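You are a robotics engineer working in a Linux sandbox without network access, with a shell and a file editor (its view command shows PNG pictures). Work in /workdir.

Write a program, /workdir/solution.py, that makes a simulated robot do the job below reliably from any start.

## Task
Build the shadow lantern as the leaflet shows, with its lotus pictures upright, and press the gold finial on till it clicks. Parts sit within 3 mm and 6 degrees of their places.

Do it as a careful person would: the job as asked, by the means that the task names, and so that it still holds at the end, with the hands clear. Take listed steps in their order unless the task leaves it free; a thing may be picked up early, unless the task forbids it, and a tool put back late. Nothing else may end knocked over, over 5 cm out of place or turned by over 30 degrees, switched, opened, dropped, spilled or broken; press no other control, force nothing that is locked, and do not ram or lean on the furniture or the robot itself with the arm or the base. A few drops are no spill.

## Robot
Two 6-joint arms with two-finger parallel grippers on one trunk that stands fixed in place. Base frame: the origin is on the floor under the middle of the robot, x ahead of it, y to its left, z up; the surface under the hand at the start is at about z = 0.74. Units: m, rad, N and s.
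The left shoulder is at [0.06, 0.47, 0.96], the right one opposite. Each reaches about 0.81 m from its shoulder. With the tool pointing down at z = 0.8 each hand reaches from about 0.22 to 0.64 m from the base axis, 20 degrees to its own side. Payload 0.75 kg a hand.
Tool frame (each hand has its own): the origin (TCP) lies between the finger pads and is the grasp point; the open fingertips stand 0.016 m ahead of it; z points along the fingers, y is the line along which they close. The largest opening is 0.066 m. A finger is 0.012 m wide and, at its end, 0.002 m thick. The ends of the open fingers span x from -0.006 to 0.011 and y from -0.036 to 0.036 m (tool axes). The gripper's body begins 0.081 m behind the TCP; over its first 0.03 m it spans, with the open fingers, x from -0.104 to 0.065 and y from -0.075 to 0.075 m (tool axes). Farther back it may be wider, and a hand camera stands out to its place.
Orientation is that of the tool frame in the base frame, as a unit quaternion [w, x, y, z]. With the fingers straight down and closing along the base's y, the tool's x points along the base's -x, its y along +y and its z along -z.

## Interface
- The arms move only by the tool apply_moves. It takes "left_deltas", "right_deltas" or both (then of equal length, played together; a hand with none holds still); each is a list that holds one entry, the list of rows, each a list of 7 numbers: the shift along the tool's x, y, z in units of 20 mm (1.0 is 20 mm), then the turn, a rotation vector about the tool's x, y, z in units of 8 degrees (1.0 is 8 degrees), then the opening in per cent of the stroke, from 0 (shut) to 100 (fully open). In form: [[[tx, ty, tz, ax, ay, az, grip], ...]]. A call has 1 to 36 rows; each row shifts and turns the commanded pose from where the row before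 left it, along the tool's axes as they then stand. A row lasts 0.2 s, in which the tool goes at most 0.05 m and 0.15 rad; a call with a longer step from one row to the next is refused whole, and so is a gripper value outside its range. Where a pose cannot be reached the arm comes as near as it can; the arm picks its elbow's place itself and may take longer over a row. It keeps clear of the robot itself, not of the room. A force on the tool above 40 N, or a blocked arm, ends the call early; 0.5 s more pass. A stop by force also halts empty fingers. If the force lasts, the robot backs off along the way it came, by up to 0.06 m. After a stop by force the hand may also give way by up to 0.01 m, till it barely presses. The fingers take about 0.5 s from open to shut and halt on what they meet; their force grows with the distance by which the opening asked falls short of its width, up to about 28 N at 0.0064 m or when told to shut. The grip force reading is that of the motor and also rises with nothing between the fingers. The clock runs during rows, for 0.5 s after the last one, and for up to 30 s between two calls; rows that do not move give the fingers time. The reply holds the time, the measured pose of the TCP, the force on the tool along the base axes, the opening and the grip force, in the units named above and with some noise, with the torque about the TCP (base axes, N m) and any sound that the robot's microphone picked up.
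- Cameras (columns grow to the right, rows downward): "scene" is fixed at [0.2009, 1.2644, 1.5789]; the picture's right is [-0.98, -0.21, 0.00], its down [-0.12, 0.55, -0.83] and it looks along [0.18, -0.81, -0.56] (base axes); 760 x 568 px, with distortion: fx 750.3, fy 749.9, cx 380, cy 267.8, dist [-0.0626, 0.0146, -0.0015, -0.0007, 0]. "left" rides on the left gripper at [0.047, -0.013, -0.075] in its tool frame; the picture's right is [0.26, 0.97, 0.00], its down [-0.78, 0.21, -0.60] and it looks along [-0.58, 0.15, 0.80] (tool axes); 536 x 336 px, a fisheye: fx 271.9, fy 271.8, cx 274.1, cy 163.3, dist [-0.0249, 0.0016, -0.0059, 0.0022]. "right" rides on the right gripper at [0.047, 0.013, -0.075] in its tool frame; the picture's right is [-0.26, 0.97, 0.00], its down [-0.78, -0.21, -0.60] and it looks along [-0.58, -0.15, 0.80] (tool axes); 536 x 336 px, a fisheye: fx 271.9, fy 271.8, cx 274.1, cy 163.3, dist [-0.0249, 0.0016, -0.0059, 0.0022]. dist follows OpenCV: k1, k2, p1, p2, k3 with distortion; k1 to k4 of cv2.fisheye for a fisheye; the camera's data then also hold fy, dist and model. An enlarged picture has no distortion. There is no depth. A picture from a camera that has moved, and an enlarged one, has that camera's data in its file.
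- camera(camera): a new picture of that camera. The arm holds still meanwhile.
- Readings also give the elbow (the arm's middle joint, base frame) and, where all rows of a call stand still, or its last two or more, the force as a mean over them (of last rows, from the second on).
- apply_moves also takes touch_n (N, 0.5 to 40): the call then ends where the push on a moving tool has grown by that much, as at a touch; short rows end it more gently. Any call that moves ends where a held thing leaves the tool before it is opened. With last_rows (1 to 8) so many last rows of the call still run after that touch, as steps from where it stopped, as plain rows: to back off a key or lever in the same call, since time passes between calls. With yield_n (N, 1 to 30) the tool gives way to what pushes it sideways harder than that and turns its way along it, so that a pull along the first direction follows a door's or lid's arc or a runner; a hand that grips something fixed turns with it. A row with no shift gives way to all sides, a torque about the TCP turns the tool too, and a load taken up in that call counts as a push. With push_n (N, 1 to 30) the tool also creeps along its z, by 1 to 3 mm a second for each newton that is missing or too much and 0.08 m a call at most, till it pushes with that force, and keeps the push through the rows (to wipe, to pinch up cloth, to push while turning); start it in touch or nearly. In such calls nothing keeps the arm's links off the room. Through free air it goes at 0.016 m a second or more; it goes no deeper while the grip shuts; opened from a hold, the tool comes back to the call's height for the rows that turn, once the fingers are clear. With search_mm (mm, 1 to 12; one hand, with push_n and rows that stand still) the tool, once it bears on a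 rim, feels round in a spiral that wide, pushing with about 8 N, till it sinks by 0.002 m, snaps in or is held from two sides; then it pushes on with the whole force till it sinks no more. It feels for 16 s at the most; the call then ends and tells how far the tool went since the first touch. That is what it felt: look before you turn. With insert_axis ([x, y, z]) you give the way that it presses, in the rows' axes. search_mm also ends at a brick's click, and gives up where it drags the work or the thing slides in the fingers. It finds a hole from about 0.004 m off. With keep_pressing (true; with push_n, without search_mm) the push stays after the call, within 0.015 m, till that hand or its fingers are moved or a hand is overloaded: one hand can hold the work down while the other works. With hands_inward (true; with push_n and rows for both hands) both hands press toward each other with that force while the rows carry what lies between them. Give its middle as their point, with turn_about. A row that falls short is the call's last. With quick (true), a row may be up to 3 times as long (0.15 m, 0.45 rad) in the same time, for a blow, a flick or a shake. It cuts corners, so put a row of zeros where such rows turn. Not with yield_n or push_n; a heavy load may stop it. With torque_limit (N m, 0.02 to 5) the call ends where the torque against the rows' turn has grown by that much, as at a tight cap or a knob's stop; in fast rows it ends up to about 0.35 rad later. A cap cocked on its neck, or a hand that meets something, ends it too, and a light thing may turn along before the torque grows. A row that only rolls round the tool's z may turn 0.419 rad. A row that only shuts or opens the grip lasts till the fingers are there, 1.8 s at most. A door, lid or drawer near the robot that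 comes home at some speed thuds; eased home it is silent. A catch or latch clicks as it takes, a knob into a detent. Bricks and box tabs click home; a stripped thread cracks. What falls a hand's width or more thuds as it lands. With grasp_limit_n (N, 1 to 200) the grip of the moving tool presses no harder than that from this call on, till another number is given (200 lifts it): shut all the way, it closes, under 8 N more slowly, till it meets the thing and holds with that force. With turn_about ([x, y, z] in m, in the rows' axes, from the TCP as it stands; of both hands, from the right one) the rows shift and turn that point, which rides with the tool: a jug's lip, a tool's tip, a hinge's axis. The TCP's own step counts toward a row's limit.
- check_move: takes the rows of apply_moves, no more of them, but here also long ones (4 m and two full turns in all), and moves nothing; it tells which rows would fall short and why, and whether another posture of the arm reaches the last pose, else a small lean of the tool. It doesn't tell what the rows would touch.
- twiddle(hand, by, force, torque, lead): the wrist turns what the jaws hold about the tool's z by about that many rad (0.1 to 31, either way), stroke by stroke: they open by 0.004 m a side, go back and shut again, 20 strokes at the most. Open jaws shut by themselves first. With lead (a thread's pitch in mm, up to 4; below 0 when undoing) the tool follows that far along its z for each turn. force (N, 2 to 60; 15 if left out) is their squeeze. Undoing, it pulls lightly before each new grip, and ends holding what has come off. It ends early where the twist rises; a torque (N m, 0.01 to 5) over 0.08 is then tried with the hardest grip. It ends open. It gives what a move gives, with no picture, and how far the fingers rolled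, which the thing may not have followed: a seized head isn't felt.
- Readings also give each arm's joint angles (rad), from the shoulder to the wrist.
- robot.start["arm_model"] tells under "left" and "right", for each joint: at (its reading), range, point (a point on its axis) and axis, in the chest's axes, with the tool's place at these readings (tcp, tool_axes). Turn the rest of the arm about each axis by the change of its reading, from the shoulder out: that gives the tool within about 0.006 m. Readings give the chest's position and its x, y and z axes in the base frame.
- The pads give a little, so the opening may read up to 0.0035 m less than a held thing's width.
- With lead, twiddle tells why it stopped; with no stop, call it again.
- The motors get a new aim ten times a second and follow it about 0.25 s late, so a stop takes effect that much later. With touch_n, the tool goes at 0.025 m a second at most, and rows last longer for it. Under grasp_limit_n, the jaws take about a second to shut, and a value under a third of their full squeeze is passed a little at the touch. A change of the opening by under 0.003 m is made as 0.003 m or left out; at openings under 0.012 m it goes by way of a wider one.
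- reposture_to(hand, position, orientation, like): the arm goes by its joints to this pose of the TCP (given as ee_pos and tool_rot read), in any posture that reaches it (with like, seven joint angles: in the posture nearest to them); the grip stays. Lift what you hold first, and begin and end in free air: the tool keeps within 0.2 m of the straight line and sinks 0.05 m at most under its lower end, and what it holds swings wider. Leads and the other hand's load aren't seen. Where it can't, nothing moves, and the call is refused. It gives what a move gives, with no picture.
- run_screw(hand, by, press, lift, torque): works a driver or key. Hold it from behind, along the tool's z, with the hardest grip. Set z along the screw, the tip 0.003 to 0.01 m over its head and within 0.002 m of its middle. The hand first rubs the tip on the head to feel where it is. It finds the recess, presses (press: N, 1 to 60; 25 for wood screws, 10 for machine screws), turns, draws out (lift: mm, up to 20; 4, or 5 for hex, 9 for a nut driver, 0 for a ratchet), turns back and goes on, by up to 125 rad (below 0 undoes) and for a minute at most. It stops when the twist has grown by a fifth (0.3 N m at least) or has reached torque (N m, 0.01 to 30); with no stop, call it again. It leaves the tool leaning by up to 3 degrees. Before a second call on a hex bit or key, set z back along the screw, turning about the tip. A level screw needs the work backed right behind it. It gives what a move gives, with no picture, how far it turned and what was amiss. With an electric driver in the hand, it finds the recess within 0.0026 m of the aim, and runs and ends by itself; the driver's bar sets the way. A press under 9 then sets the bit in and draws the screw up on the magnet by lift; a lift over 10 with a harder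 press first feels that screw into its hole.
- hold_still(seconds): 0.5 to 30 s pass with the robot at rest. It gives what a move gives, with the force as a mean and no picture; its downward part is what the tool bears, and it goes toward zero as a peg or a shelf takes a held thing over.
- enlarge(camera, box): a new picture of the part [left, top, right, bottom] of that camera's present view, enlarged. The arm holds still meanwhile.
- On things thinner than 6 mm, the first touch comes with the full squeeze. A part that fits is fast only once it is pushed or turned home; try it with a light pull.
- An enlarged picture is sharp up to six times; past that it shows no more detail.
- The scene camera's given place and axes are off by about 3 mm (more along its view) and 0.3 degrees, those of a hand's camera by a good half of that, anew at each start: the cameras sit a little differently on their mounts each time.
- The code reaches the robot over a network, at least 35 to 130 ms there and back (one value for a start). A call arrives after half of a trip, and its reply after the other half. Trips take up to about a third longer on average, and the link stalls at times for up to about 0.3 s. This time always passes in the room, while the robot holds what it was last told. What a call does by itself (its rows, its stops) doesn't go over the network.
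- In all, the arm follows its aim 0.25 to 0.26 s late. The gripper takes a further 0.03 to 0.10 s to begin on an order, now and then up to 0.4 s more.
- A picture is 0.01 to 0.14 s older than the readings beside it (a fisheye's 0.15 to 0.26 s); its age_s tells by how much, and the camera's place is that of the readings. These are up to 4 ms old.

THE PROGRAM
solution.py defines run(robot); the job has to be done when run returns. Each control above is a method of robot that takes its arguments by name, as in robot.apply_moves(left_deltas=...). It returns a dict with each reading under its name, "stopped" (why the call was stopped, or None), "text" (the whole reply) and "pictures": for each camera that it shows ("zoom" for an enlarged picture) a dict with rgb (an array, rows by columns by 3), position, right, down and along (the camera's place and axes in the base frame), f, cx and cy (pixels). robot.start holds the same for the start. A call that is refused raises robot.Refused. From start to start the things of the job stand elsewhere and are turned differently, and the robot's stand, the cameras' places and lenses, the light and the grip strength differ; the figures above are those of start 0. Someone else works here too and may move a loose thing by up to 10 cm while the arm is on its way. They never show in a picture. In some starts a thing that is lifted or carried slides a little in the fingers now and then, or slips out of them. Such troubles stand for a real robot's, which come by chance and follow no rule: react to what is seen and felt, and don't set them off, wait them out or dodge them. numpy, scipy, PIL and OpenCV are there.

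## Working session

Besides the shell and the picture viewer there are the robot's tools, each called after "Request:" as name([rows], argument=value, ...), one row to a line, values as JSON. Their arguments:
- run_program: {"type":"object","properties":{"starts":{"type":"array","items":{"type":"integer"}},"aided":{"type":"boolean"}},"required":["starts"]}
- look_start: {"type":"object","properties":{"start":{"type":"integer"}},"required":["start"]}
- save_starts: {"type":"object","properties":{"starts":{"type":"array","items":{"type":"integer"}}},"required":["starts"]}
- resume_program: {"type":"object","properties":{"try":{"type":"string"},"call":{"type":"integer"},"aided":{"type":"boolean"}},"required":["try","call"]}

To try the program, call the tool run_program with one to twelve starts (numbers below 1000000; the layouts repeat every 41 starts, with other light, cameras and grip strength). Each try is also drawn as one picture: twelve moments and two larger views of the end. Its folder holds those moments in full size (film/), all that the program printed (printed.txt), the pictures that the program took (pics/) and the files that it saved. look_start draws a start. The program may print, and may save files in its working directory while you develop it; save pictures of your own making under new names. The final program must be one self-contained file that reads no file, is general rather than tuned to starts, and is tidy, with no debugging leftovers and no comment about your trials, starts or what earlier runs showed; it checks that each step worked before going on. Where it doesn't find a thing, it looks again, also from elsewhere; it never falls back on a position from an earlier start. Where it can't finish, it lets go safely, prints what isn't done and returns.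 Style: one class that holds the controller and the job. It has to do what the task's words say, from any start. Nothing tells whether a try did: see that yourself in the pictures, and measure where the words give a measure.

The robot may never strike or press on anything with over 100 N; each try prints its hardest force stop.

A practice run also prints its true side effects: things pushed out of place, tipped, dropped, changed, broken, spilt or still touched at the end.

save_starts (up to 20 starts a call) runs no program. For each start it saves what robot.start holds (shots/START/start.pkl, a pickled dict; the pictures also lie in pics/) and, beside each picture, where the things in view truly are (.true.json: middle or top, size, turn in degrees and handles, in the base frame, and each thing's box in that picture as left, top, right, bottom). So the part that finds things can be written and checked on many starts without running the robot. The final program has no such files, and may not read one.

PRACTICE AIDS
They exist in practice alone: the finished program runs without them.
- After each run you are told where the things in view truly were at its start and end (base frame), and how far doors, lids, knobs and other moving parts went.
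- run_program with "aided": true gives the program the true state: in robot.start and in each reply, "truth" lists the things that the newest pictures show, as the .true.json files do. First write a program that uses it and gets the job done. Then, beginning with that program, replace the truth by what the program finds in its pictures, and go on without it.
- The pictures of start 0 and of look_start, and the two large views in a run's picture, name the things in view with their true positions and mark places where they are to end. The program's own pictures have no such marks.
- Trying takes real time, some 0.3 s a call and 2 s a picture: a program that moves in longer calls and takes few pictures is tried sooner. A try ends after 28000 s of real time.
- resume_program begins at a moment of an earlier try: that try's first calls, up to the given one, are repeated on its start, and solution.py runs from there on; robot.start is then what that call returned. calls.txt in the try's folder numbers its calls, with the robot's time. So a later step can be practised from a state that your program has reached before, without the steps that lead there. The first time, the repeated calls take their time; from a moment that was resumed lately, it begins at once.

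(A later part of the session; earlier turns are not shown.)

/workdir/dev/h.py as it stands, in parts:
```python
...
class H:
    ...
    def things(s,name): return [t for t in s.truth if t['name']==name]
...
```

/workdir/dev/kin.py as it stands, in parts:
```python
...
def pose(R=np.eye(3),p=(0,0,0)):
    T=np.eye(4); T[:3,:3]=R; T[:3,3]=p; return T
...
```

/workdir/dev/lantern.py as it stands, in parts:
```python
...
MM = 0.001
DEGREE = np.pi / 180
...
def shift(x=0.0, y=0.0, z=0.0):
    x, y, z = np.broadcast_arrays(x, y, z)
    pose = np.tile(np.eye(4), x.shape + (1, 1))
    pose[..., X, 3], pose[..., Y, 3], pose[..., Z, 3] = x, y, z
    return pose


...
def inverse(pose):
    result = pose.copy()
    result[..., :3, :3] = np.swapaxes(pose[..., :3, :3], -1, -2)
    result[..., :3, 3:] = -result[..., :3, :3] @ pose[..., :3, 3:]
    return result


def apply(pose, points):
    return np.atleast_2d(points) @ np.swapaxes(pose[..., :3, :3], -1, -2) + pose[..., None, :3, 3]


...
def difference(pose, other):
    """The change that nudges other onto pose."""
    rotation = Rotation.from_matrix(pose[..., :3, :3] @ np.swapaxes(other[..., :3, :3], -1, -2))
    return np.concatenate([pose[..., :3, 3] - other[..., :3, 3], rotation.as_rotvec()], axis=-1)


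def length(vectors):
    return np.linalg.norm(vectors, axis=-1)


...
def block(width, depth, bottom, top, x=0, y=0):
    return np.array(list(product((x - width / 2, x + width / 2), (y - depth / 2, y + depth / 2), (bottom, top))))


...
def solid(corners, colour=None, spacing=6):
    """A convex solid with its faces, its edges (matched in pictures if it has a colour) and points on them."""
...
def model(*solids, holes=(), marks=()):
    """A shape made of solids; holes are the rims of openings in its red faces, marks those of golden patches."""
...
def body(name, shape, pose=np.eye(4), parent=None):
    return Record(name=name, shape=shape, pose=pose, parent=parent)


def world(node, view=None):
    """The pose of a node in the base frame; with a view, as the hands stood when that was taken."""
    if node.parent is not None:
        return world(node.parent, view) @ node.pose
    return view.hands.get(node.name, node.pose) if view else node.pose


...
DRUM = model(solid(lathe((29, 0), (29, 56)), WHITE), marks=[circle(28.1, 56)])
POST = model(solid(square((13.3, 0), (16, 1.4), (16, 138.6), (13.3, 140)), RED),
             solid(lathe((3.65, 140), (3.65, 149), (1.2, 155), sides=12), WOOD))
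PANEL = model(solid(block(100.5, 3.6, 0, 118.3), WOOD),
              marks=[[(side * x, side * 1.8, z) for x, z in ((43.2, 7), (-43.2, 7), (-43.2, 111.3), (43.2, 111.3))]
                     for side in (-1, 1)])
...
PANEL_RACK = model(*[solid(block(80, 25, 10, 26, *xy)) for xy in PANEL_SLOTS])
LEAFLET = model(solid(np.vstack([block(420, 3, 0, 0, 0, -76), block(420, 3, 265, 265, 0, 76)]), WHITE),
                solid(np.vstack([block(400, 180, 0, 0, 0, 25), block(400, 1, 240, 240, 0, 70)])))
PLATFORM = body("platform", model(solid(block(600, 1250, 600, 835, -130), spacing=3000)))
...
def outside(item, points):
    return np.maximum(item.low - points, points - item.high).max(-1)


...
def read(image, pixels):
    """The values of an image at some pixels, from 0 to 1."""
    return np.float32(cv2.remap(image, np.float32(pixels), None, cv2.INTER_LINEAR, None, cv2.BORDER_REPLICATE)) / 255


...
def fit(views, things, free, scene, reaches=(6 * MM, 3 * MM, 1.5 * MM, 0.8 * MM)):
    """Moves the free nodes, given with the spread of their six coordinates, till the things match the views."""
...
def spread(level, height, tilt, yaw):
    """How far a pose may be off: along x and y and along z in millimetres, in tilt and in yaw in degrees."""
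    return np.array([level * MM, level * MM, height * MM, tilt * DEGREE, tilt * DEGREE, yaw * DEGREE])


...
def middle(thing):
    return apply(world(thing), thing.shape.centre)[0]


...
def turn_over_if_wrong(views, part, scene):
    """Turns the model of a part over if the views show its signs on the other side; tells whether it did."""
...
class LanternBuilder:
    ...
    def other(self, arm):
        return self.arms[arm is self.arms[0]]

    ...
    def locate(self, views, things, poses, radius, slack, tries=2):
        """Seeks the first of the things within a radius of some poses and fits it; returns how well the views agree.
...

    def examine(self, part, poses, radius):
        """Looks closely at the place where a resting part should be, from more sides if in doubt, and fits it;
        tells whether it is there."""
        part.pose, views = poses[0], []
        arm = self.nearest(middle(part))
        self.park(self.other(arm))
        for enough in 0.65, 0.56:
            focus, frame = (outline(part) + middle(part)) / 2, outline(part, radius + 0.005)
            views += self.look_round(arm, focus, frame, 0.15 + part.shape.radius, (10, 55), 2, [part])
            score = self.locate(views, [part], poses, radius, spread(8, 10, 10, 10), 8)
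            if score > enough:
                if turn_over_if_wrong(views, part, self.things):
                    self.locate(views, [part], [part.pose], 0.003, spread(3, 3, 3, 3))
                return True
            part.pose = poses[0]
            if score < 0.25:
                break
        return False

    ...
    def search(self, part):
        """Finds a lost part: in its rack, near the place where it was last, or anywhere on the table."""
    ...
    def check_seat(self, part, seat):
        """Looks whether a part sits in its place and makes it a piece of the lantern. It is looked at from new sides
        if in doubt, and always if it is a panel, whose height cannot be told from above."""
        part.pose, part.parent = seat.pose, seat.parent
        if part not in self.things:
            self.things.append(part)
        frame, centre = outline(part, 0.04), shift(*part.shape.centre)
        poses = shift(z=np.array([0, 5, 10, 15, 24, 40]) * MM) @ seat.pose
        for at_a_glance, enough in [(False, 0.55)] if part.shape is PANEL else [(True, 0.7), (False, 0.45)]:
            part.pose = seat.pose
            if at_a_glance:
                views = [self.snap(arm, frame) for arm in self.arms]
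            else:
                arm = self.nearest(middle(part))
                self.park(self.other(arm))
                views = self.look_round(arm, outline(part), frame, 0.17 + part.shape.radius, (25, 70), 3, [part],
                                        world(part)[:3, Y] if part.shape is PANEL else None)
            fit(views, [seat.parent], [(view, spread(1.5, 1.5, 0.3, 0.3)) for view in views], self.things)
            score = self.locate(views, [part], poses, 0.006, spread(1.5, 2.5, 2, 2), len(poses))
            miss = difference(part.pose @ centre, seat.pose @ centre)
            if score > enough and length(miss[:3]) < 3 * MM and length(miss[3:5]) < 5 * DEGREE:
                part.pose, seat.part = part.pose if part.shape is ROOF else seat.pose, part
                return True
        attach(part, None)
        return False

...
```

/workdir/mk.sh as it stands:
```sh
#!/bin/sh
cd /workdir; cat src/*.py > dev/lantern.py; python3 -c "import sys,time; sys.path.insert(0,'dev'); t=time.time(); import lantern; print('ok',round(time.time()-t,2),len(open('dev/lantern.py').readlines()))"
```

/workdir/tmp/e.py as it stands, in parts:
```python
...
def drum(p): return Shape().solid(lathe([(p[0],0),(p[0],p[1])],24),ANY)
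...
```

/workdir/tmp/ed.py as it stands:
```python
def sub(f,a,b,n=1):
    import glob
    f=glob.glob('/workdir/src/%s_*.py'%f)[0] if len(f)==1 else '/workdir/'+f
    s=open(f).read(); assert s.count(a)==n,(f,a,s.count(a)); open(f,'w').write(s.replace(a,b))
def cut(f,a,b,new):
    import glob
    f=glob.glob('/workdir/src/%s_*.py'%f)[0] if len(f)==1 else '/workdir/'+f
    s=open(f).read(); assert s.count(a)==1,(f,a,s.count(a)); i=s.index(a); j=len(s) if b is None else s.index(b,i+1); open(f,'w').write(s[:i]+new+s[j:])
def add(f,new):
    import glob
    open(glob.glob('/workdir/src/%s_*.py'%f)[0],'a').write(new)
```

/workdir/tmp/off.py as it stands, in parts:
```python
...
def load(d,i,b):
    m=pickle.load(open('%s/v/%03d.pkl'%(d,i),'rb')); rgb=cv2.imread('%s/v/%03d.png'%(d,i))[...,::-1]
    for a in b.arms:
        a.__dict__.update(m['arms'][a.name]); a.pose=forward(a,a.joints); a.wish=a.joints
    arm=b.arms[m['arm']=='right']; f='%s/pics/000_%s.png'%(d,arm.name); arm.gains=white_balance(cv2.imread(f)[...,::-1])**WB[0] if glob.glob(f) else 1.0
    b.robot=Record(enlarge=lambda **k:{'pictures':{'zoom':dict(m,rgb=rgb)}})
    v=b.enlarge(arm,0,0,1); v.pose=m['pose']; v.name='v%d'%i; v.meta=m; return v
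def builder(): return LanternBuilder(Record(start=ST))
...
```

```bash
cd /workdir; grep -h "check_seat panel.*False" runs/061_start10{41,60,38}/log.txt | cut -c1-150; grep -h -B3 "#675 .*check_seat" runs/061_start1060/log.txt | cut -c1-150; echo; awk '{c=substr($2,2)+0} c>=455 && c<=730' runs/061_start1039/log.txt | grep -v "follow\|enlarge\|vantage\|route\|locate \[\|synchron\|agree\|settle" | sed -E 's/^ *[0-9]+ //; s/ +/ /g; s/inhand \[[^]]*\] ax\[[^]]*\]//; s/base \[.*yaw/yaw/; s/cpu.*//' | cut -c1-150 | head -50
```

```text
 1014 #464  check_seat panel 3 panel -> False TRUEREL[54.8  0.8 87. ] mine-true [-3.2  0.2  1. ] tilt 0 cpu 1.6
 1240 #543  check_seat panel 1 panel -> False TRUEREL[ 52.2  -1.4 102. ] mine-true [-5.4 -3.7 -1.1] tilt 1 cpu 2.0
 1598 #675  check_seat panel 4 panel -> False TRUEREL[-55.1  -0.8  87. ] mine-true [-5.6 -5.9 -0.4] tilt 0 cpu 1.9
 1531 #653  check_seat panel 1 panel -> False TRUEREL[-54.9   0.5  87. ] mine-true [-2.8 -2.4 -0.7] tilt 0 cpu 2.0
 1814 #767  check_seat panel 2 panel -> False TRUEREL[ -0.1 -56.9 110. ] mine-true [-4.  -1.1  0.3] tilt 2 cpu 1.7
 1597 #675   enlarge left 141 -> v183 f 457 
 1597 #675   HEIGHTS [0.69, 0.38, 0.23, 0.26, 0.11, 0.15]
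 1598 #675   locate [v181,v182,v183] [panel 4] -> 0.872  cpu 0.7
 1598 #675  check_seat panel 4 panel -> False TRUEREL[-55.1  -0.8  87. ] mine-true [-5.6 -5.9 -0.4] tilt 0 cpu 1.9

#472 wiggle right -> None push 6.0 
#472 lower right T[433.7 1.2 993.8] -> True 
#474 sight_load right panel -> True  DOWN rel [-10.3 0.9 114.5] ax[ 7.4 -0.3] yaw -88.67 mine-true [-3.8 -1.2 0.5] tilt 8 
#479 sight_load right panel -> True  DOWN rel [-10.4 0.3 113.4] ax[ 7.9 -0.5] yaw -88.56 mine-true [-3.3 -1.5 -0.7] tilt 8 
#486 sight_load right panel -> True  DOWN rel [-12.3 -3. 149.7] ax[7.6 0.9] yaw -88.58 mine-true [-2.7 -1. -0.4] tilt 8 
#493 sight_load right panel -> True  DOWN rel [ -1.8 -1.7 136.8] ax[1.2 1.2] yaw -88.52 mine-true [-3.1 -1.3 -0.7] tilt 2 
#501 lower right T[432.1 1.6 992.6] -> True 
#503 sight_load right panel -> True  DOWN rel [ -1.1 3.5 107.4] ax[ 0. -0.2] yaw -88.54 mine-true [-2.5 -0.9 -0.2] tilt 0 
#514 wiggle right -> None push 7.3 
#514 lower right T[432.3 1.3 885.6] -> False 
#515 MOVED lantern base [ -6. -17. 0.] 1.0
#520 sight_load right panel -> False  DOWN rel [ -2.7 -0.8 140.6] ax[0.8 1.1] yaw -88.54 mine-true [-4.2 -0.9 0. ] tilt 1 
#520 ! place RuntimeError the panel 3 was not seen clearly
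#520 PRINT Trying again, since the panel 3 was not seen clearly.
#520 > recover
#529 relocate base -> None [399.8 38.9 740. ] ax[0. 0.] yaw -86.7 
#529 CHECKPOINT recovered
#529 plan panel 3 panel -> rec cost 2.1 right panel tool z [0.71, 0.04, -0.7] 
#529 > place right rec
#537 sight_load right panel -> True  DOWN rel [ 1.6 0.4 150.8] ax[-1.1 0. ] yaw -86.85 mine-true [-2.8 -0.9 0.2] tilt 1 
#545 lower right T[428.3 -14.9 992.2] -> True 
#547 sight_load right panel -> True  DOWN rel [ -0.2 -1.4 105.2] ax[0.2 0.4] yaw -86.65 mine-true [-3.3 -1.6 -1.3] tilt 0 
#557 wiggle right -> None push 4.3 
#559 wiggle right -> None push 6.0 
#559 lower right T[428.4 -15. 885.2] -> False 
#565 sight_load right panel -> True  DOWN rel [ -3. 2. 153.] ax[ 0.1 -0.2] yaw -86.74 mine-true [-2.8 -1.4 -0.6] tilt 0 
#574 lower right T[428.5 -14.4 992.5] -> True 
#576 sight_load right panel -> True  DOWN rel [ 1.8 -1.3 108.1] ax[-0. 0.1] yaw -86.77 mine-true [-1.4 -0.5 -0.5] tilt 0 
#586 wiggle right -> None push 6.6 
#586 lower right T[429.1 -13.7 885.5] -> False 
#592 sight_load right panel -> True  DOWN rel [ -0.6 3.2 154.5] ax[-0.4 -0.3] yaw -86.79 mine-true [-3.1 -1. -1.1] tilt 0 
#605 lower right T[428.4 -14.1 992.5] -> True 
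#607 sight_load right panel -> True  DOWN rel [ -1.1 -0.3 107.6] ax[ 0.3 -0. ] yaw -86.73 mine-true [-2.7 -1.1 -0.9] tilt 0 
#617 wiggle right -> None push 3.7 
#619 wiggle right -> None push 4.8 
#619 lower right T[428.5 -14. 885.5] -> False 
#625 sight_load right panel -> True  DOWN rel [ -2. 2. 156.1] ax[-0.2 -0.2] yaw -86.76 mine-true [-3.4 -1.2 -0.5] tilt 0 
#635 lower right T[428.7 -14.3 992.1] -> True 
#637 sight_load right panel -> True  DOWN rel [ 0.4 -0.8 106.7] ax[-0.1 0.1] yaw -86.73 mine-true [-2.2 -0.5 0.2] tilt 0 
#647 wiggle right -> None push 3.9 
#649 wiggle right -> None push 5.6 
#649 lower right T[429.2 -14.2 885.1] -> False 
#655 sight_load right panel -> True  DOWN rel [ -3.1 3.1 154. ] ax[ 1.1 -0.3] yaw -86.71 mine-true [-2.9 -1.3 -0.5] tilt 1 
#663 lower right T[428.7 -14.6 991.9] -> True 
#665 sight_load right panel -> True  DOWN rel [ -1.9 -3.3 107.6] ax[0.3 0.5] yaw -86.60 mine-true [-2.6 -1.2 -1. ] tilt 1 
#675 wiggle right -> None push 3.2 
#677 wiggle right -> None push 7.2 
#677 lower right T[429.3 -13.8 884.9] -> False 
#677 ! place RuntimeError the panel 3 does not go into its place
#677 PRINT Trying again, since the panel 3 does not go into its place.
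```

```bash
cd /workdir/tmp; cat > d22.py <<'E'
from off import *
import re
from multiprocessing import Pool
def job(a):
    d,ids,name,z=a; b=builder(); out=[]
    for anchor in 0,1:
        V=[load(d,i,b) for i in ids]; m=V[-1].meta; P={p.name:p for p in b.parts}; P['base']=b.base; b.things=[]
        W={n:w for n,w,_ in m['things']}; b.base.pose=W['base']
        for n,w,par in m['things']:
            if n in P:
                t=P[n]; b.things.append(t)
                if n!='base': t.parent,t.pose=(b.base,inverse(W['base'])@w) if par=='base' else (None,w)
        part=P[name]; seat=part.pose; centre=shift(*part.shape.centre)
        posts=[t for t in b.things if t.shape is POST]*anchor
        fit(V,[b.base,*posts],[(v,spread(1.5,1.5,.3,.3)) for v in V],b.things)
        poses=shift(z=np.array([0,5,10,15,24,40])*MM)@seat
        s=b.locate(V,[part],poses,.006,spread(1.5,2.5,2,2),6); e=difference(part.pose@centre,seat@centre)
        out.append((s,length(e[:2])*1e3,e[2]*1e3,length(e[3:])/DEGREE))
    return z,np.array(out)
J=[]
for d in sorted(glob.glob('/workdir/runs/061_*')):
    T=open(d+'/log.txt').read().split('\n')
    for i,l in enumerate(T):
        if ' check_seat panel' in l:
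            m=re.search(r'locate \[([v\d,]*)\] \[(panel \d)\]',T[i-1]); z=float(re.search(r'TRUEREL\[.* ([\d.]+) *\]',l)[1])
            J.append((d,[int(x[1:]) for x in m[1].split(',')],m[2],z))
R=Pool(2).map(job,J,1); np.set_printoptions(precision=2)
ok=np.array([r for z,r in R if z<89]); print(len(ok))
for k in 0,1: print('seated anchor',k,'score min/10%',np.percentile(ok[:,k,0],[0,10]),'level',np.sort(ok[:,k,1])[-5:],'z',np.sort(np.abs(ok[:,k,2]))[-3:],'turn',np.sort(ok[:,k,3])[-3:])
for z,r in R:
    if z>89: print(z-87,r.ravel())
E
time OMP_NUM_THREADS=1 timeout 570 python3 d22.py
```

```text
40
seated anchor 0 score min/10% [0.53 0.6 ] level [1.81 2.05 2.62 2.68 3.69] z [ 0.95  1.6  23.82] turn [1.28 1.77 2.6 ]
seated anchor 1 score min/10% [0.54 0.61] level [1.03 1.04 1.19 2.36 2.75] z [ 0.67  1.77 23.08] turn [1.51 1.86 2.6 ]
14.0 [ 0.95  2.15 13.89  1.77  0.76  2.45 14.24  1.58]
16.0 [ 0.96  2.4  16.1   2.96  0.89  2.38 15.91  3.04]
9.0 [0.84 5.31 8.27 3.23 0.81 5.63 8.1  3.2 ]
9.0 [0.87 3.28 8.23 3.18 0.85 3.31 8.45 3.2 ]
8.0 [0.93 3.55 8.13 4.03 0.93 3.57 8.05 4.06]
8.0 [0.9  3.26 8.09 3.99 0.92 3.53 7.93 3.96]
8.0 [0.87 3.96 8.07 3.72 0.84 2.79 7.97 3.93]
15.0 [ 0.53  5.7  14.42  1.2   0.51  5.92 14.27  1.98]
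real	0m38.344s
user	1m11.241s
sys	0m2.186s
```

```bash
cd /workdir/tmp; cat > e37.py <<'E'
from ed import *
sub('g','''        for at_a_glance, enough in [(False, 0.55)] if part.shape is PANEL else [(True, 0.7), (False, 0.45)]:
            part.pose = seat.pose
            if at_a_glance:
''','''        is_panel = part.shape is PANEL
        anchors = [seat.parent] + [other.part for other in self.seats if is_panel and other.name == "post"]
        for at_a_glance, enough in (not is_panel, 0.7), (False, 0.45):
            part.pose = seat.pose
            if at_a_glance:
''')
sub('g','''world(part)[:3, Y] if part.shape is PANEL else None)
            fit(views, [seat.parent], [(view''','''world(part)[:3, Y] if is_panel else None)
            fit(views, anchors, [(view''')
E
python3 e37.py; cd ..; ./mk.sh; awk 'length>120' dev/lantern.py; grep -n "def check_seat" -A28 dev/lantern.py | cut -d- -f2-
echo; for s in 1033 1042 1054; do echo == $s; grep -h "FORCED\|draw_board\|relocate panel board\|PRINT\|MOVED" runs/061_start$s/log.txt | sed -E 's/^ *[0-9]+ //; s/ +/ /g; s/ax\[[^]]*\]//; s/cpu.*//' | cut -c1-100 | head -14; done
```

```text
ok 0.39 1875
1728:    def check_seat(self, part, seat):
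        """Looks whether a part sits in its place and makes it a piece of the lantern. It is looked at from new sides
        if in doubt, and always if it is a panel, whose height cannot be told from above."""
        part.pose, part.parent = seat.pose, seat.parent
        if part not in self.things:
            self.things.append(part)
        frame, centre = outline(part, 0.04), shift(*part.shape.centre)
        poses = shift(z=np.array([0, 5, 10, 15, 24, 40]) * MM) @ seat.pose
        is_panel = part.shape is PANEL
        anchors = [seat.parent] + [other.part for other in self.seats if is_panel and other.name == "post"]
        for at_a_glance, enough in (not is_panel, 0.7), (False, 0.45):
            part.pose = seat.pose
            if at_a_glance:
                views = [self.snap(arm, frame) for arm in self.arms]
            else:
                arm = self.nearest(middle(part))
                self.park(self.other(arm))
                views = self.look_round(arm, outline(part), frame, 0.17 + part.shape.radius, (25, 70), 3, [part],
                                        world(part)[:3, Y] if is_panel else None)
            fit(views, anchors, [(view, spread(1.5, 1.5, 0.3, 0.3)) for view in views], self.things)
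            score = self.locate(views, [part], poses, 0.006, spread(1.5, 2.5, 2, 2), len(poses))
            miss = difference(part.pose @ centre, seat.pose @ centre)
            if score > enough and length(miss[:3]) < 3 * MM and length(miss[3:5]) < 5 * DEGREE:
                part.pose, seat.part = part.pose if part.shape is ROOF else seat.pose, part
                return True
        attach(part, None)
        return False

    def lift_clear(self, arm):

== 1033
#187 FORCED DRAW
#187 > draw_board panel 1 0.065
#205 MOVED lantern panel board [-61. -1. 0.] 2.0
#213 relocate panel board -> None [ 330.4 -239.9 738.4]  yaw -88.1 
#216 PRINT Trying again, since the drum 1 has been moved.
#444 > draw_board panel 3 -0.049
#460 MOVED lantern panel board [47. 3. 0.] 1.0
#468 relocate panel board -> None [ 378.6 -237.3 738.3]  yaw -86.8 
#594 MOVED lantern base [5. 8. 0.] -5.0
#599 PRINT Trying again, since the panel 1 was not seen clearly.
#773 PRINT Trying again, since the panel 4 does not go into its place.
#1043 PRINT The lantern is built.
== 1042
#232 PRINT Trying again, since there is no way to bring the drum 1 to its place.
#244 PRINT Trying again, since there is no way to bring the drum 1 to its place.
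#310 FORCED DRAW
#310 > draw_board panel 1 0.065
#327 MOVED lantern panel board [-65. 2. 0.] 2.0
#339 relocate panel board -> None [ 343.7 -319.3 737.4]  yaw -90.7 
#563 > draw_board panel 3 -0.052
#578 MOVED lantern panel board [51. -1. 0.] 1.0
#586 relocate panel board -> None [ 397.7 -320.3 737.4]  yaw -90.1 
#991 PRINT The lantern is built.
== 1054
#178 FORCED DRAW
#178 > draw_board panel 3 0.065
#192 MOVED lantern panel board [-65. 3. 0.] -1.0
#204 relocate panel board -> None [ 335. -283. 738.4]  yaw -90.6 
#443 > draw_board panel 3 -0.0513
#457 MOVED lantern panel board [55. -2. 0.] 1.0
#465 relocate panel board -> None [ 389.3 -284.3 738.4]  yaw -89.5 
#620 MOVED lantern base [-11. 1. 0.] -2.0
#721 MOVED lantern base [-5. -4. 0.] 0.0
#726 PRINT Trying again, since the panel 2 was not seen clearly.
#874 PRINT The lantern is built.
```

```bash
cd /workdir; awk '{c=substr($2,2)+0} c>=215 && c<=312' runs/061_start1042/log.txt | grep -v "follow\|enlarge\|vantage\|route\|locate \[\|synchron\|agree\|settle\|sign\|CHECKP\|recover\|relocate" | sed -E 's/^ *[0-9]+ //; s/ +/ /g; s/inhand \[[^]]*\] ax\[[^]]*\]//; s/base \[.*yaw/yaw/; s/cpu.*//' | cut -c1-130 | head -40
```

```text
#222 examine drum 1 list5 -> False [ 634.4 -194.4 757.1] ax[57.3 0.2] mine-true [ 386.4 -106.3 -11. ] tilt 0 
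#222 > search drum 1
#232 examine drum 1 list37 -> True [655.4 -70.1 762.6] ax[-0. 57.2] mine-true [379.3 45.9 -4.2] tilt 0 
#232 > pick drum 1 drum
#232 pick_options drum 1 -> rec 336 holds [inf inf] 
#232 ! plan RuntimeError there is no way to bring the drum 1 to its place
#232 ! pick RuntimeError there is no way to bring the drum 1 to its place
#232 PRINT Trying again, since there is no way to bring the drum 1 to its place.
#244 examine drum 1 list5 -> True [648.2 -77.2 775.2] ax[-0.1 57.3] mine-true [372.2 38.8 7.3] tilt 0 
#244 > pick drum 1 drum
#244 pick_options drum 1 -> rec 336 holds [inf inf] 
#244 ! plan RuntimeError there is no way to bring the drum 1 to its place
#244 ! pick RuntimeError there is no way to bring the drum 1 to its place
#244 PRINT Trying again, since there is no way to bring the drum 1 to its place.
#260 examine drum 1 list5 -> False [648.2 -77.2 775.2] ax[-0.1 57.3] mine-true [372.2 38.8 7.3] tilt 0 
#260 > search drum 1
#275 examine drum 1 list37 -> False [642. 196. 740.] ax[0. 0.] mine-true [366. 284. 0.] tilt 0 
#275 > take_stock
#275 > overview
#306 overview -> list20 
#310 examine drum 1 list37 -> True [282.6 -89.6 740. ] ax[-0.1 -0.2] mine-true [ 6.5 -1.7 0. ] tilt 0 
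#310 take_stock -> None 
#310 is_screened drum 1 panel board -> False 
#310 FORCED DRAW
#310 > draw_board panel 1 0.065
```

```bash
cd /workdir; grep -h "examine drum\|find_leaflet" runs/061_start1042/log.txt | sed -E 's/ +/ /g; s/cpu.*//' | cut -c1-130 | head -4; grep -h "locate.*drum 1" runs/061_start1042/log.txt | sed -E 's/ +/ /g; s/cpu.*//' | head -9; python3 - <<'E'
import glob,cv2,numpy as np
fs=sorted(glob.glob('/workdir/runs/061_start1042/o/*drum1_locate.jpg'),key=lambda f:int(f.split('/v')[-1].split('_')[0]))
print([f.split('/')[-1][:4] for f in fs][:10])
ims=[]
for f in fs[:7]:
    im=cv2.imread(f); h=im.shape[0]; im=im[:,-2*h:] ; ims.append(cv2.resize(im,(600,300),interpolation=cv2.INTER_AREA))
ims+=[ims[0]*0]*(-len(ims)%2)
cv2.imwrite('/workdir/tmp/m.png',np.vstack([np.hstack(ims[i:i+2]) for i in range(0,len(ims),2)]))
E
```

```text
 176 #73 find_leaflet list20 -> None leaflet[703.3 -7.9 744.6] ax[-0. -0.4] 
 254 #87 examine drum 1 list37 -> False [ 286. -176. 750.] ax[0. 0.] mine-true [ 10. -88. 10.] tilt 0 
 276 #95 examine drum 1 list37 -> True [ 634.4 -194.4 757.1] ax[57.3 0.2] mine-true [ 386.4 -106.3 -11. ] tilt 0 
 516 #222 examine drum 1 list5 -> False [ 634.4 -194.4 757.1] ax[57.3 0.2] mine-true [ 386.4 -106.3 -11. ] tilt 0 
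 243 #83 locate [v40,v41] [drum 1] -> 0.445 
 254 #87 locate [v40,v41,v42,v43] [drum 1] -> 0.228 
 264 #91 locate [v44,v45] [drum 1] -> 0.563 
 276 #95 locate [v44,v45,v46,v47] [drum 1] -> 0.586 
 507 #218 locate [v81,v82] [drum 1] -> 0.395 
 516 #222 locate [v81,v82,v83,v84] [drum 1] -> 0.497 
 532 #232 locate [v88,v89] [drum 1] -> 0.657 
 554 #244 locate [v92,v93] [drum 1] -> 0.758 
 574 #256 locate [v96,v97] [drum 1] -> 0.478 
['v41_', 'v43_', 'v45_', 'v47_', 'v82_', 'v84_', 'v89_', 'v93_', 'v97_', 'v99_']
```

View /workdir/tmp/m.png

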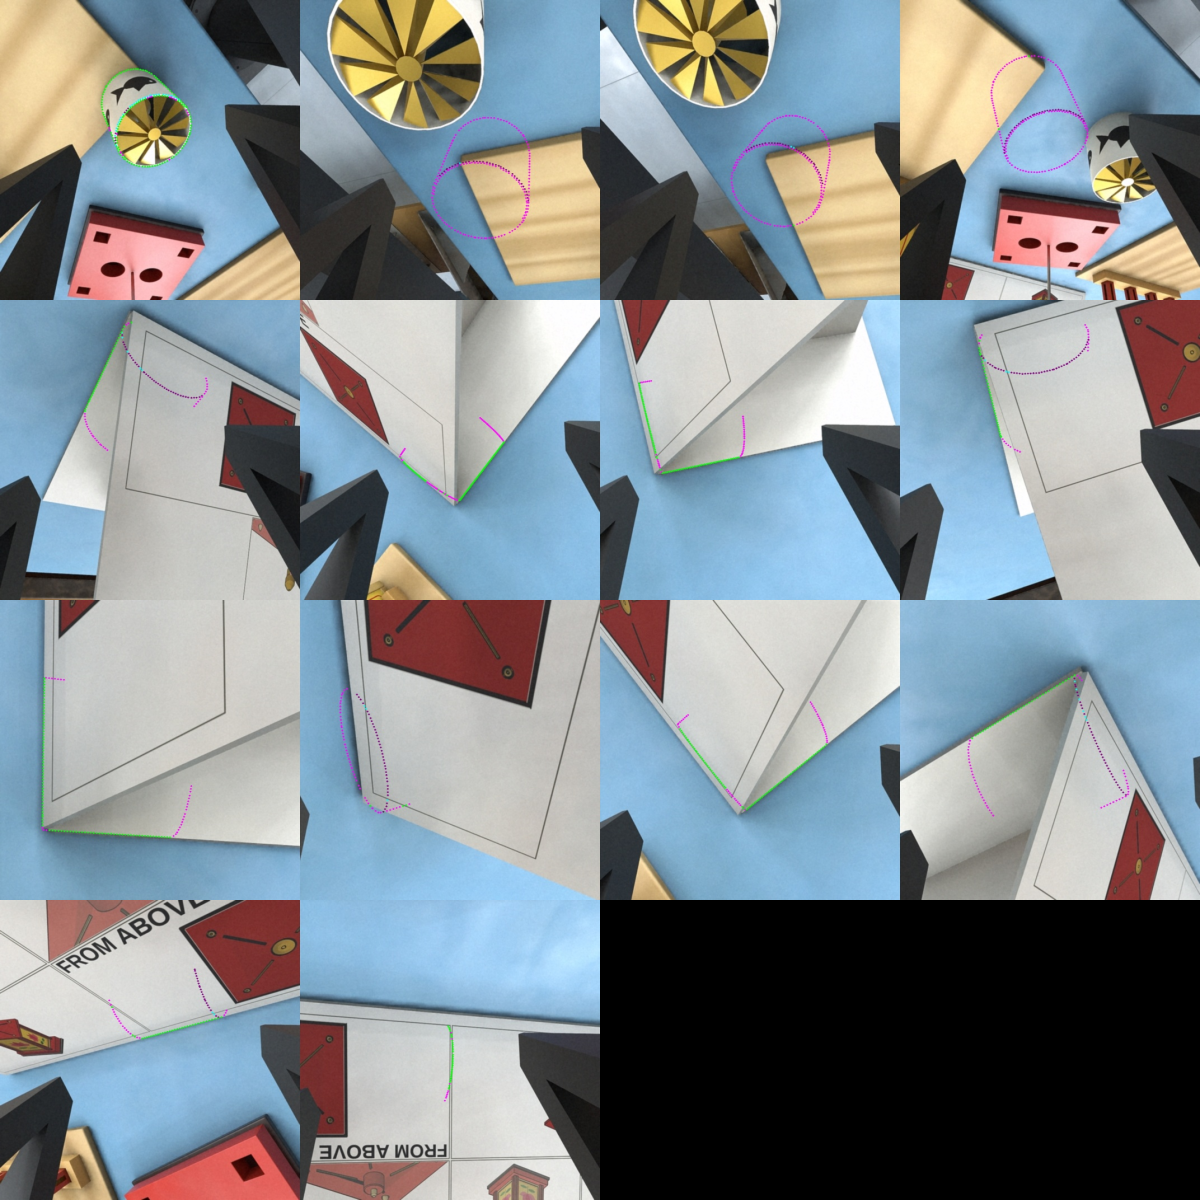

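```bash
cd /workdir/tmp; cat > e38.py <<'E'
from ed import *
import glob
f=[p for p in glob.glob('/workdir/src/*.py') if '\nLEAFLET = ' in open(p).read()][0]; s=open(f).read()
i=s.index('\nLEAFLET = ')+1; j=i
while True:
    j=s.index('\n',j)+1
    if s[j]!=' ': break
print(s[i:j])
s=s[:j]+'''LEAFLET_STAND = model(solid(np.vstack([block(420, 230, 0, 0, 0, 38), block(420, 3, 265, 265, 0, 76)])))
'''+s[j:]; open(f,'w').write(s)
sub('e','''            if score > enough:
                if turn_over_if_wrong(views, part, self.things):''','''            if score > enough and not self.is_in_leaflet(part):
                if turn_over_if_wrong(views, part, self.things):''')
sub('e','''    def examine(self, part, poses, radius):''','''    def is_in_leaflet(self, part):
        """Whether a part is thought to be where the leaflet stands, whose edges and pictures can look like one."""
        return any(outside(LEAFLET_STAND, apply(inverse(thing.pose), middle(part))) < part.kind.thickness * MM / 3
                   for thing in self.things if thing.shape is LEAFLET)

    def examine(self, part, poses, radius):''')
E
python3 e38.py; cd ..; ./mk.sh; awk 'length>120' dev/lantern.py; cd tmp; cat > d23.py <<'E'
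from off import *
import json
b=builder(); d='/workdir/runs/061_start1042'; drum=[p for p in b.parts if p.shape is DRUM][0]
for i in 60,90,95,130:
    W={n:w for n,w,_ in pickle.load(open(d+'/v/%03d.pkl'%i,'rb'))['things']}
    b.things=[body('leaflet',LEAFLET,W['leaflet'])]; drum.pose=W['drum 1']
    print(i,middle(drum)*1e3,b.is_in_leaflet(drum),outside(LEAFLET_STAND,apply(inverse(W['leaflet']),middle(drum)))*1e3)
res={}
for d in sorted(glob.glob('/workdir/runs/0[3-6]*_start*')):
    fs=sorted(glob.glob(d+'/v/*.pkl'))
    for f in fs[55:75:6]:
        try: W={n:w for n,w,_ in pickle.load(open(f,'rb'))['things']}
        except Exception: break
        if 'leaflet' not in W: continue
        for p in b.parts:
            if p.name in W:
                p.pose,p.parent=W[p.name],None; k=(int(d.split('start')[1])%41,p.name[:4])
                g=float(outside(LEAFLET_STAND,apply(inverse(W['leaflet']),middle(p))).ravel()[0])*1e3-p.kind.thickness/3
                if '1042' not in d: res[k]=min(res.get(k,1e9),round(g))
print(len({k[0] for k in res}),'layouts; least margins',sorted(res.items(),key=lambda x:x[1])[:6])
E
OMP_NUM_THREADS=1 python3 d23.py
```

```text
LEAFLET = model(solid(np.vstack([block(420, 3, 0, 0, 0, -76), block(420, 3, 265, 265, 0, 76)]), WHITE),
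                solid(np.vstack([block(400, 180, 0, 0, 0, 25), block(400, 1, 240, 240, 0, 70)])))

ok 0.36 1876Traceback (most recent call last):
  File "/workdir/tmp/e38.py", line 11, in <module>
    sub('e','''            if score > enough:
    ~~~^^^^^^^^^^^^^^^^^^^^^^^^^^^^^^^^^^^^^^
                    if turn_over_if_wrong(views, part, self.things):''','''            if score > enough and not self.is_in_leaflet(part):
                    ^^^^^^^^^^^^^^^^^^^^^^^^^^^^^^^^^^^^^^^^^^^^^^^^^^^^^^^^^^^^^^^^^^^^^^^^^^^^^^^^^^^^^^^^^^^^^^^^^^^^^^^^^^^^^^^^^^^^^^
                    if turn_over_if_wrong(views, part, self.things):''')
                    ^^^^^^^^^^^^^^^^^^^^^^^^^^^^^^^^^^^^^^^^^^^^^^^^^^^^
  File "/workdir/tmp/ed.py", line 4, in sub
    s=open(f).read(); assert s.count(a)==n,(f,a,s.count(a)); open(f,'w').write(s.replace(a,b))
                             ^^^^^^^^^^^^^
AssertionError: ('/workdir/src/e_survey.py', '            if score > enough:\n                if turn_over_if_wrong(views, part, self.things):', 0)
Traceback (most recent call last):
  File "/workdir/tmp/d23.py", line 7, in <module>
    print(i,middle(drum)*1e3,b.is_in_leaflet(drum),outside(LEAFLET_STAND,apply(inverse(W['leaflet']),middle(drum)))*1e3)
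                             ^^^^^^^^^^^^^^^
AttributeError: 'LanternBuilder' object has no attribute 'is_in_leaflet'. Did you mean: 'find_leaflet'?
```

```bash
cd /workdir; grep -n "LEAFLET\|def examine\|score > enough" src/*.py; cat tmp/ed.py; cat tmp/e38.py; cat tmp/d23.py
```

```text
src/a_geometry.py:193:LEAFLET = model(solid(np.vstack([block(420, 3, 0, 0, 0, -76), block(420, 3, 265, 265, 0, 76)]), WHITE),
src/a_geometry.py:195:LEAFLET_STAND = model(solid(np.vstack([block(420, 230, 0, 0, 0, 38), block(420, 3, 265, 265, 0, 76)])))
src/d_motion.py:326:    def examine(self, part, poses, radius):
src/d_motion.py:336:            if score > enough:
src/e_survey.py:154:        leaflet = body("leaflet", LEAFLET, shift(0.7, self.base.pose[Y, 3], TABLE) @ turn(Z, -np.pi / 2))
src/e_survey.py:185:            if sum(thing.shape is BOARD or thing.shape is LEAFLET for thing in self.things) == 3:
src/g_job.py:244:            if score > enough and length(miss[:3]) < 3 * MM and length(miss[3:5]) < 5 * DEGREE:
def sub(f,a,b,n=1):
    import glob
    f=glob.glob('/workdir/src/%s_*.py'%f)[0] if len(f)==1 else '/workdir/'+f
    s=open(f).read(); assert s.count(a)==n,(f,a,s.count(a)); open(f,'w').write(s.replace(a,b))
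def cut(f,a,b,new):
    import glob
    f=glob.glob('/workdir/src/%s_*.py'%f)[0] if len(f)==1 else '/workdir/'+f
    s=open(f).read(); assert s.count(a)==1,(f,a,s.count(a)); i=s.index(a); j=len(s) if b is None else s.index(b,i+1); open(f,'w').write(s[:i]+new+s[j:])
def add(f,new):
    import glob
    open(glob.glob('/workdir/src/%s_*.py'%f)[0],'a').write(new)
from ed import *
import glob
f=[p for p in glob.glob('/workdir/src/*.py') if '\nLEAFLET = ' in open(p).read()][0]; s=open(f).read()
i=s.index('\nLEAFLET = ')+1; j=i
while True:
    j=s.index('\n',j)+1
    if s[j]!=' ': break
print(s[i:j])
s=s[:j]+'''LEAFLET_STAND = model(solid(np.vstack([block(420, 230, 0, 0, 0, 38), block(420, 3, 265, 265, 0, 76)])))
'''+s[j:]; open(f,'w').write(s)
sub('e','''            if score > enough:
                if turn_over_if_wrong(views, part, self.things):''','''            if score > enough and not self.is_in_leaflet(part):
                if turn_over_if_wrong(views, part, self.things):''')
sub('e','''    def examine(self, part, poses, radius):''','''    def is_in_leaflet(self, part):
        """Whether a part is thought to be where the leaflet stands, whose edges and pictures can look like one."""
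        return any(outside(LEAFLET_STAND, apply(inverse(thing.pose), middle(part))) < part.kind.thickness * MM / 3
                   for thing in self.things if thing.shape is LEAFLET)

    def examine(self, part, poses, radius):''')
from off import *
import json
b=builder(); d='/workdir/runs/061_start1042'; drum=[p for p in b.parts if p.shape is DRUM][0]
for i in 60,90,95,130:
    W={n:w for n,w,_ in pickle.load(open(d+'/v/%03d.pkl'%i,'rb'))['things']}
    b.things=[body('leaflet',LEAFLET,W['leaflet'])]; drum.pose=W['drum 1']
    print(i,middle(drum)*1e3,b.is_in_leaflet(drum),outside(LEAFLET_STAND,apply(inverse(W['leaflet']),middle(drum)))*1e3)
res={}
for d in sorted(glob.glob('/workdir/runs/0[3-6]*_start*')):
    fs=sorted(glob.glob(d+'/v/*.pkl'))
    for f in fs[55:75:6]:
        try: W={n:w for n,w,_ in pickle.load(open(f,'rb'))['things']}
        except Exception: break
        if 'leaflet' not in W: continue
        for p in b.parts:
            if p.name in W:
                p.pose,p.parent=W[p.name],None; k=(int(d.split('start')[1])%41,p.name[:4])
                g=float(outside(LEAFLET_STAND,apply(inverse(W['leaflet']),middle(p))).ravel()[0])*1e3-p.kind.thickness/3
                if '1042' not in d: res[k]=min(res.get(k,1e9),round(g))
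print(len({k[0] for k in res}),'layouts; least margins',sorted(res.items(),key=lambda x:x[1])[:6])
```

```bash
cd /workdir; sed -n 185,198p src/a_geometry.py; sed -n 320,350p src/d_motion.py; grep -n "def outside" -A12 src/*.py
```

```text
               solid(lathe((9, 10.4), (11, 15.8), (11, 24), (5.5, 31.4), (1.6, 34), sides=20), GOLD))
LANTERN = model(solid(block(126, 126, 27, 147.5)), solid(block(148, 148, 147.5, 163)),
                solid(square((92, 153.5), (23, 180), (23, 191))))
BOARD = model(solid(block(260, 300, 0, 10), WOOD))
POST_SLOTS = list(product((-90, -30, 30, 90), [105]))
POST_RACK = model(solid(block(215, 34, 10, 26, 0, 105)))
PANEL_SLOTS = list(product((-66, 66), (41, 111)))
PANEL_RACK = model(*[solid(block(80, 25, 10, 26, *xy)) for xy in PANEL_SLOTS])
LEAFLET = model(solid(np.vstack([block(420, 3, 0, 0, 0, -76), block(420, 3, 265, 265, 0, 76)]), WHITE),
                solid(np.vstack([block(400, 180, 0, 0, 0, 25), block(400, 1, 240, 240, 0, 70)])))
LEAFLET_STAND = model(solid(np.vstack([block(420, 230, 0, 0, 0, 38), block(420, 3, 265, 265, 0, 76)])))
PLATFORM = body("platform", model(solid(block(600, 1250, 600, 835, -130), spacing=3000)))
FURNITURE = [body("table", model(solid(block(2000, 3000, 600, TABLE / MM, 500), spacing=3000))), PLATFORM,
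             *[body("shoulder", model(solid(block(300, 180, 835, 1000, 0, y), spacing=30))) for y in (-470, 470)]]
            free = [(things[0], slack)] + [(view, spread(0.7, 0.7, 0.15, 0.15)) for view in copies if len(views) > 1]
            fit(copies, things, free, scene, np.geomspace(reach, 0.8 * MM, 5))
            results.append((agreement(copies, things, scene), bonus, things[0].pose))
        score, _, things[0].pose = max(results, key=lambda result: result[0] + result[1])
        return score

    def examine(self, part, poses, radius):
        """Looks closely at the place where a resting part should be, from more sides if in doubt, and fits it;
        tells whether it is there."""
        part.pose, views = poses[0], []
        arm = self.nearest(middle(part))
        self.park(self.other(arm))
        for enough in 0.65, 0.56:
            focus, frame = (outline(part) + middle(part)) / 2, outline(part, radius + 0.005)
            views += self.look_round(arm, focus, frame, 0.15 + part.shape.radius, (10, 55), 2, [part])
            score = self.locate(views, [part], poses, radius, spread(8, 10, 10, 10), 8)
            if score > enough:
                if turn_over_if_wrong(views, part, self.things):
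                    self.locate(views, [part], [part.pose], 0.003, spread(3, 3, 3, 3))
                return True
            part.pose = poses[0]
            if score < 0.25:
                break
        return False
src/a_geometry.py:222:def outside(item, points):
src/a_geometry.py-223-    return np.maximum(item.low - points, points - item.high).max(-1)
src/a_geometry.py-224-
src/a_geometry.py-225-
src/a_geometry.py-226-def distance(item, points, reach):
src/a_geometry.py-227-    """For each row of points, how near it comes to a solid (negative inside), counted up to reach."""
src/a_geometry.py-228-    gaps = np.minimum(outside(item, points), reach)
src/a_geometry.py-229-    near = gaps < reach
src/a_geometry.py-230-    gaps[near] = np.maximum(gaps[near], (points[near] @ item.planes[:, :3].T + item.planes[:, 3]).max(1))
src/a_geometry.py-231-    return np.minimum(gaps.min(1), reach)
src/a_geometry.py-232-
src/a_geometry.py-233-
src/a_geometry.py-234-def clearance(shape, poses, bodies, reach=0.03):
```

```bash
cd /workdir/tmp; cat > e39.py <<'EOF'
from ed import *
sub('a','''LEAFLET_STAND = model(solid(np.vstack([block(420, 230, 0, 0, 0, 38), block(420, 3, 265, 265, 0, 76)])))
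''','')
sub('d','''            if score > enough:
                if turn_over_if_wrong(views, part, self.things):''','''            if score > enough and not self.is_in_leaflet(part):
                if turn_over_if_wrong(views, part, self.things):''')
sub('d','''    def examine(self, part, poses, radius):''','''    def is_in_leaflet(self, part):
        """Whether a part is thought to be where the leaflet stands, whose edges and pictures can look like one."""
        return any(outside(LEAFLET, apply(inverse(thing.pose), middle(part))) < part.kind.thickness * MM / 3
                   for thing in self.things if thing.shape is LEAFLET)

    def examine(self, part, poses, radius):''')
EOF
python3 e39.py; cd ..; ./mk.sh; cd tmp; sed -i 's/LEAFLET_STAND/LEAFLET/g' d23.py; time python3 d23.py; grep -n "thickness" ../src/*.py | head -20
```

```text
ok 0.51 1880
60 [ 662.4 -194.3  757. ] True [-13.9]
90 [655.3 -42.1 763.8] True [-19.5]
95 [648.2 -49.2 775.3] True [-22.2]
130 [282.5 -89.7 768. ] False [343.6]
40 layouts; least margins [((18, 'tea '), 30), ((6, 'fini'), 52), ((1, 'post'), 57), ((0, 'pane'), 58), ((12, 'post'), 59), ((28, 'pane'), 60)]
../src/c_kinds.py:196:    return kind.axial if abs(hold[Z, Y]) > 0.9 else kind.thickness
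../src/c_kinds.py:199:def opening(thickness, slack):
../src/c_kinds.py:201:    return min(thickness + 2 * slack, OPEN)
../src/c_kinds.py:228:def make_kind(shape, thickness, symmetry, holds, cues, rests, **traits):
../src/c_kinds.py:231:    spots, axial is its thickness if gripped along its axis, drops are the heights above its seat at which it may be
../src/c_kinds.py:234:    return Record(shape=shape, thickness=thickness, turns=turns(symmetry), grasps=holds, cues=cues, stances=rests,
../src/d_motion.py:229:        thickness = span(part.kind, inverse(world(part)) @ arm.pose)
../src/d_motion.py:230:        if not thickness / 2 < arm.width / MM < thickness + 3:
../src/d_motion.py:231:            self.open_fingers(arm, opening(thickness, 8))
../src/d_motion.py:234:        arm.load, arm.span, self.attempts = part, thickness, []
../src/d_motion.py:328:        return any(outside(LEAFLET, apply(inverse(thing.pose), middle(part))) < part.kind.thickness * MM / 3
../src/f_plan.py:15:        thickness = span(part.kind, inverse(pose) @ flat[0])
../src/f_plan.py:16:        hand, obstacles = gripper(thickness, opening(thickness, 3)), [*self.obstacles(part), *extra]
../src/f_plan.py:50:        hand, ways = gripper(kind.thickness, opening(kind.thickness, 8)), []
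../src/g_job.py:151:        self.open_fingers(taker, opening(part.kind.thickness, 8))
real	0m0.822s
user	0m0.739s
sys	0m0.059s
```

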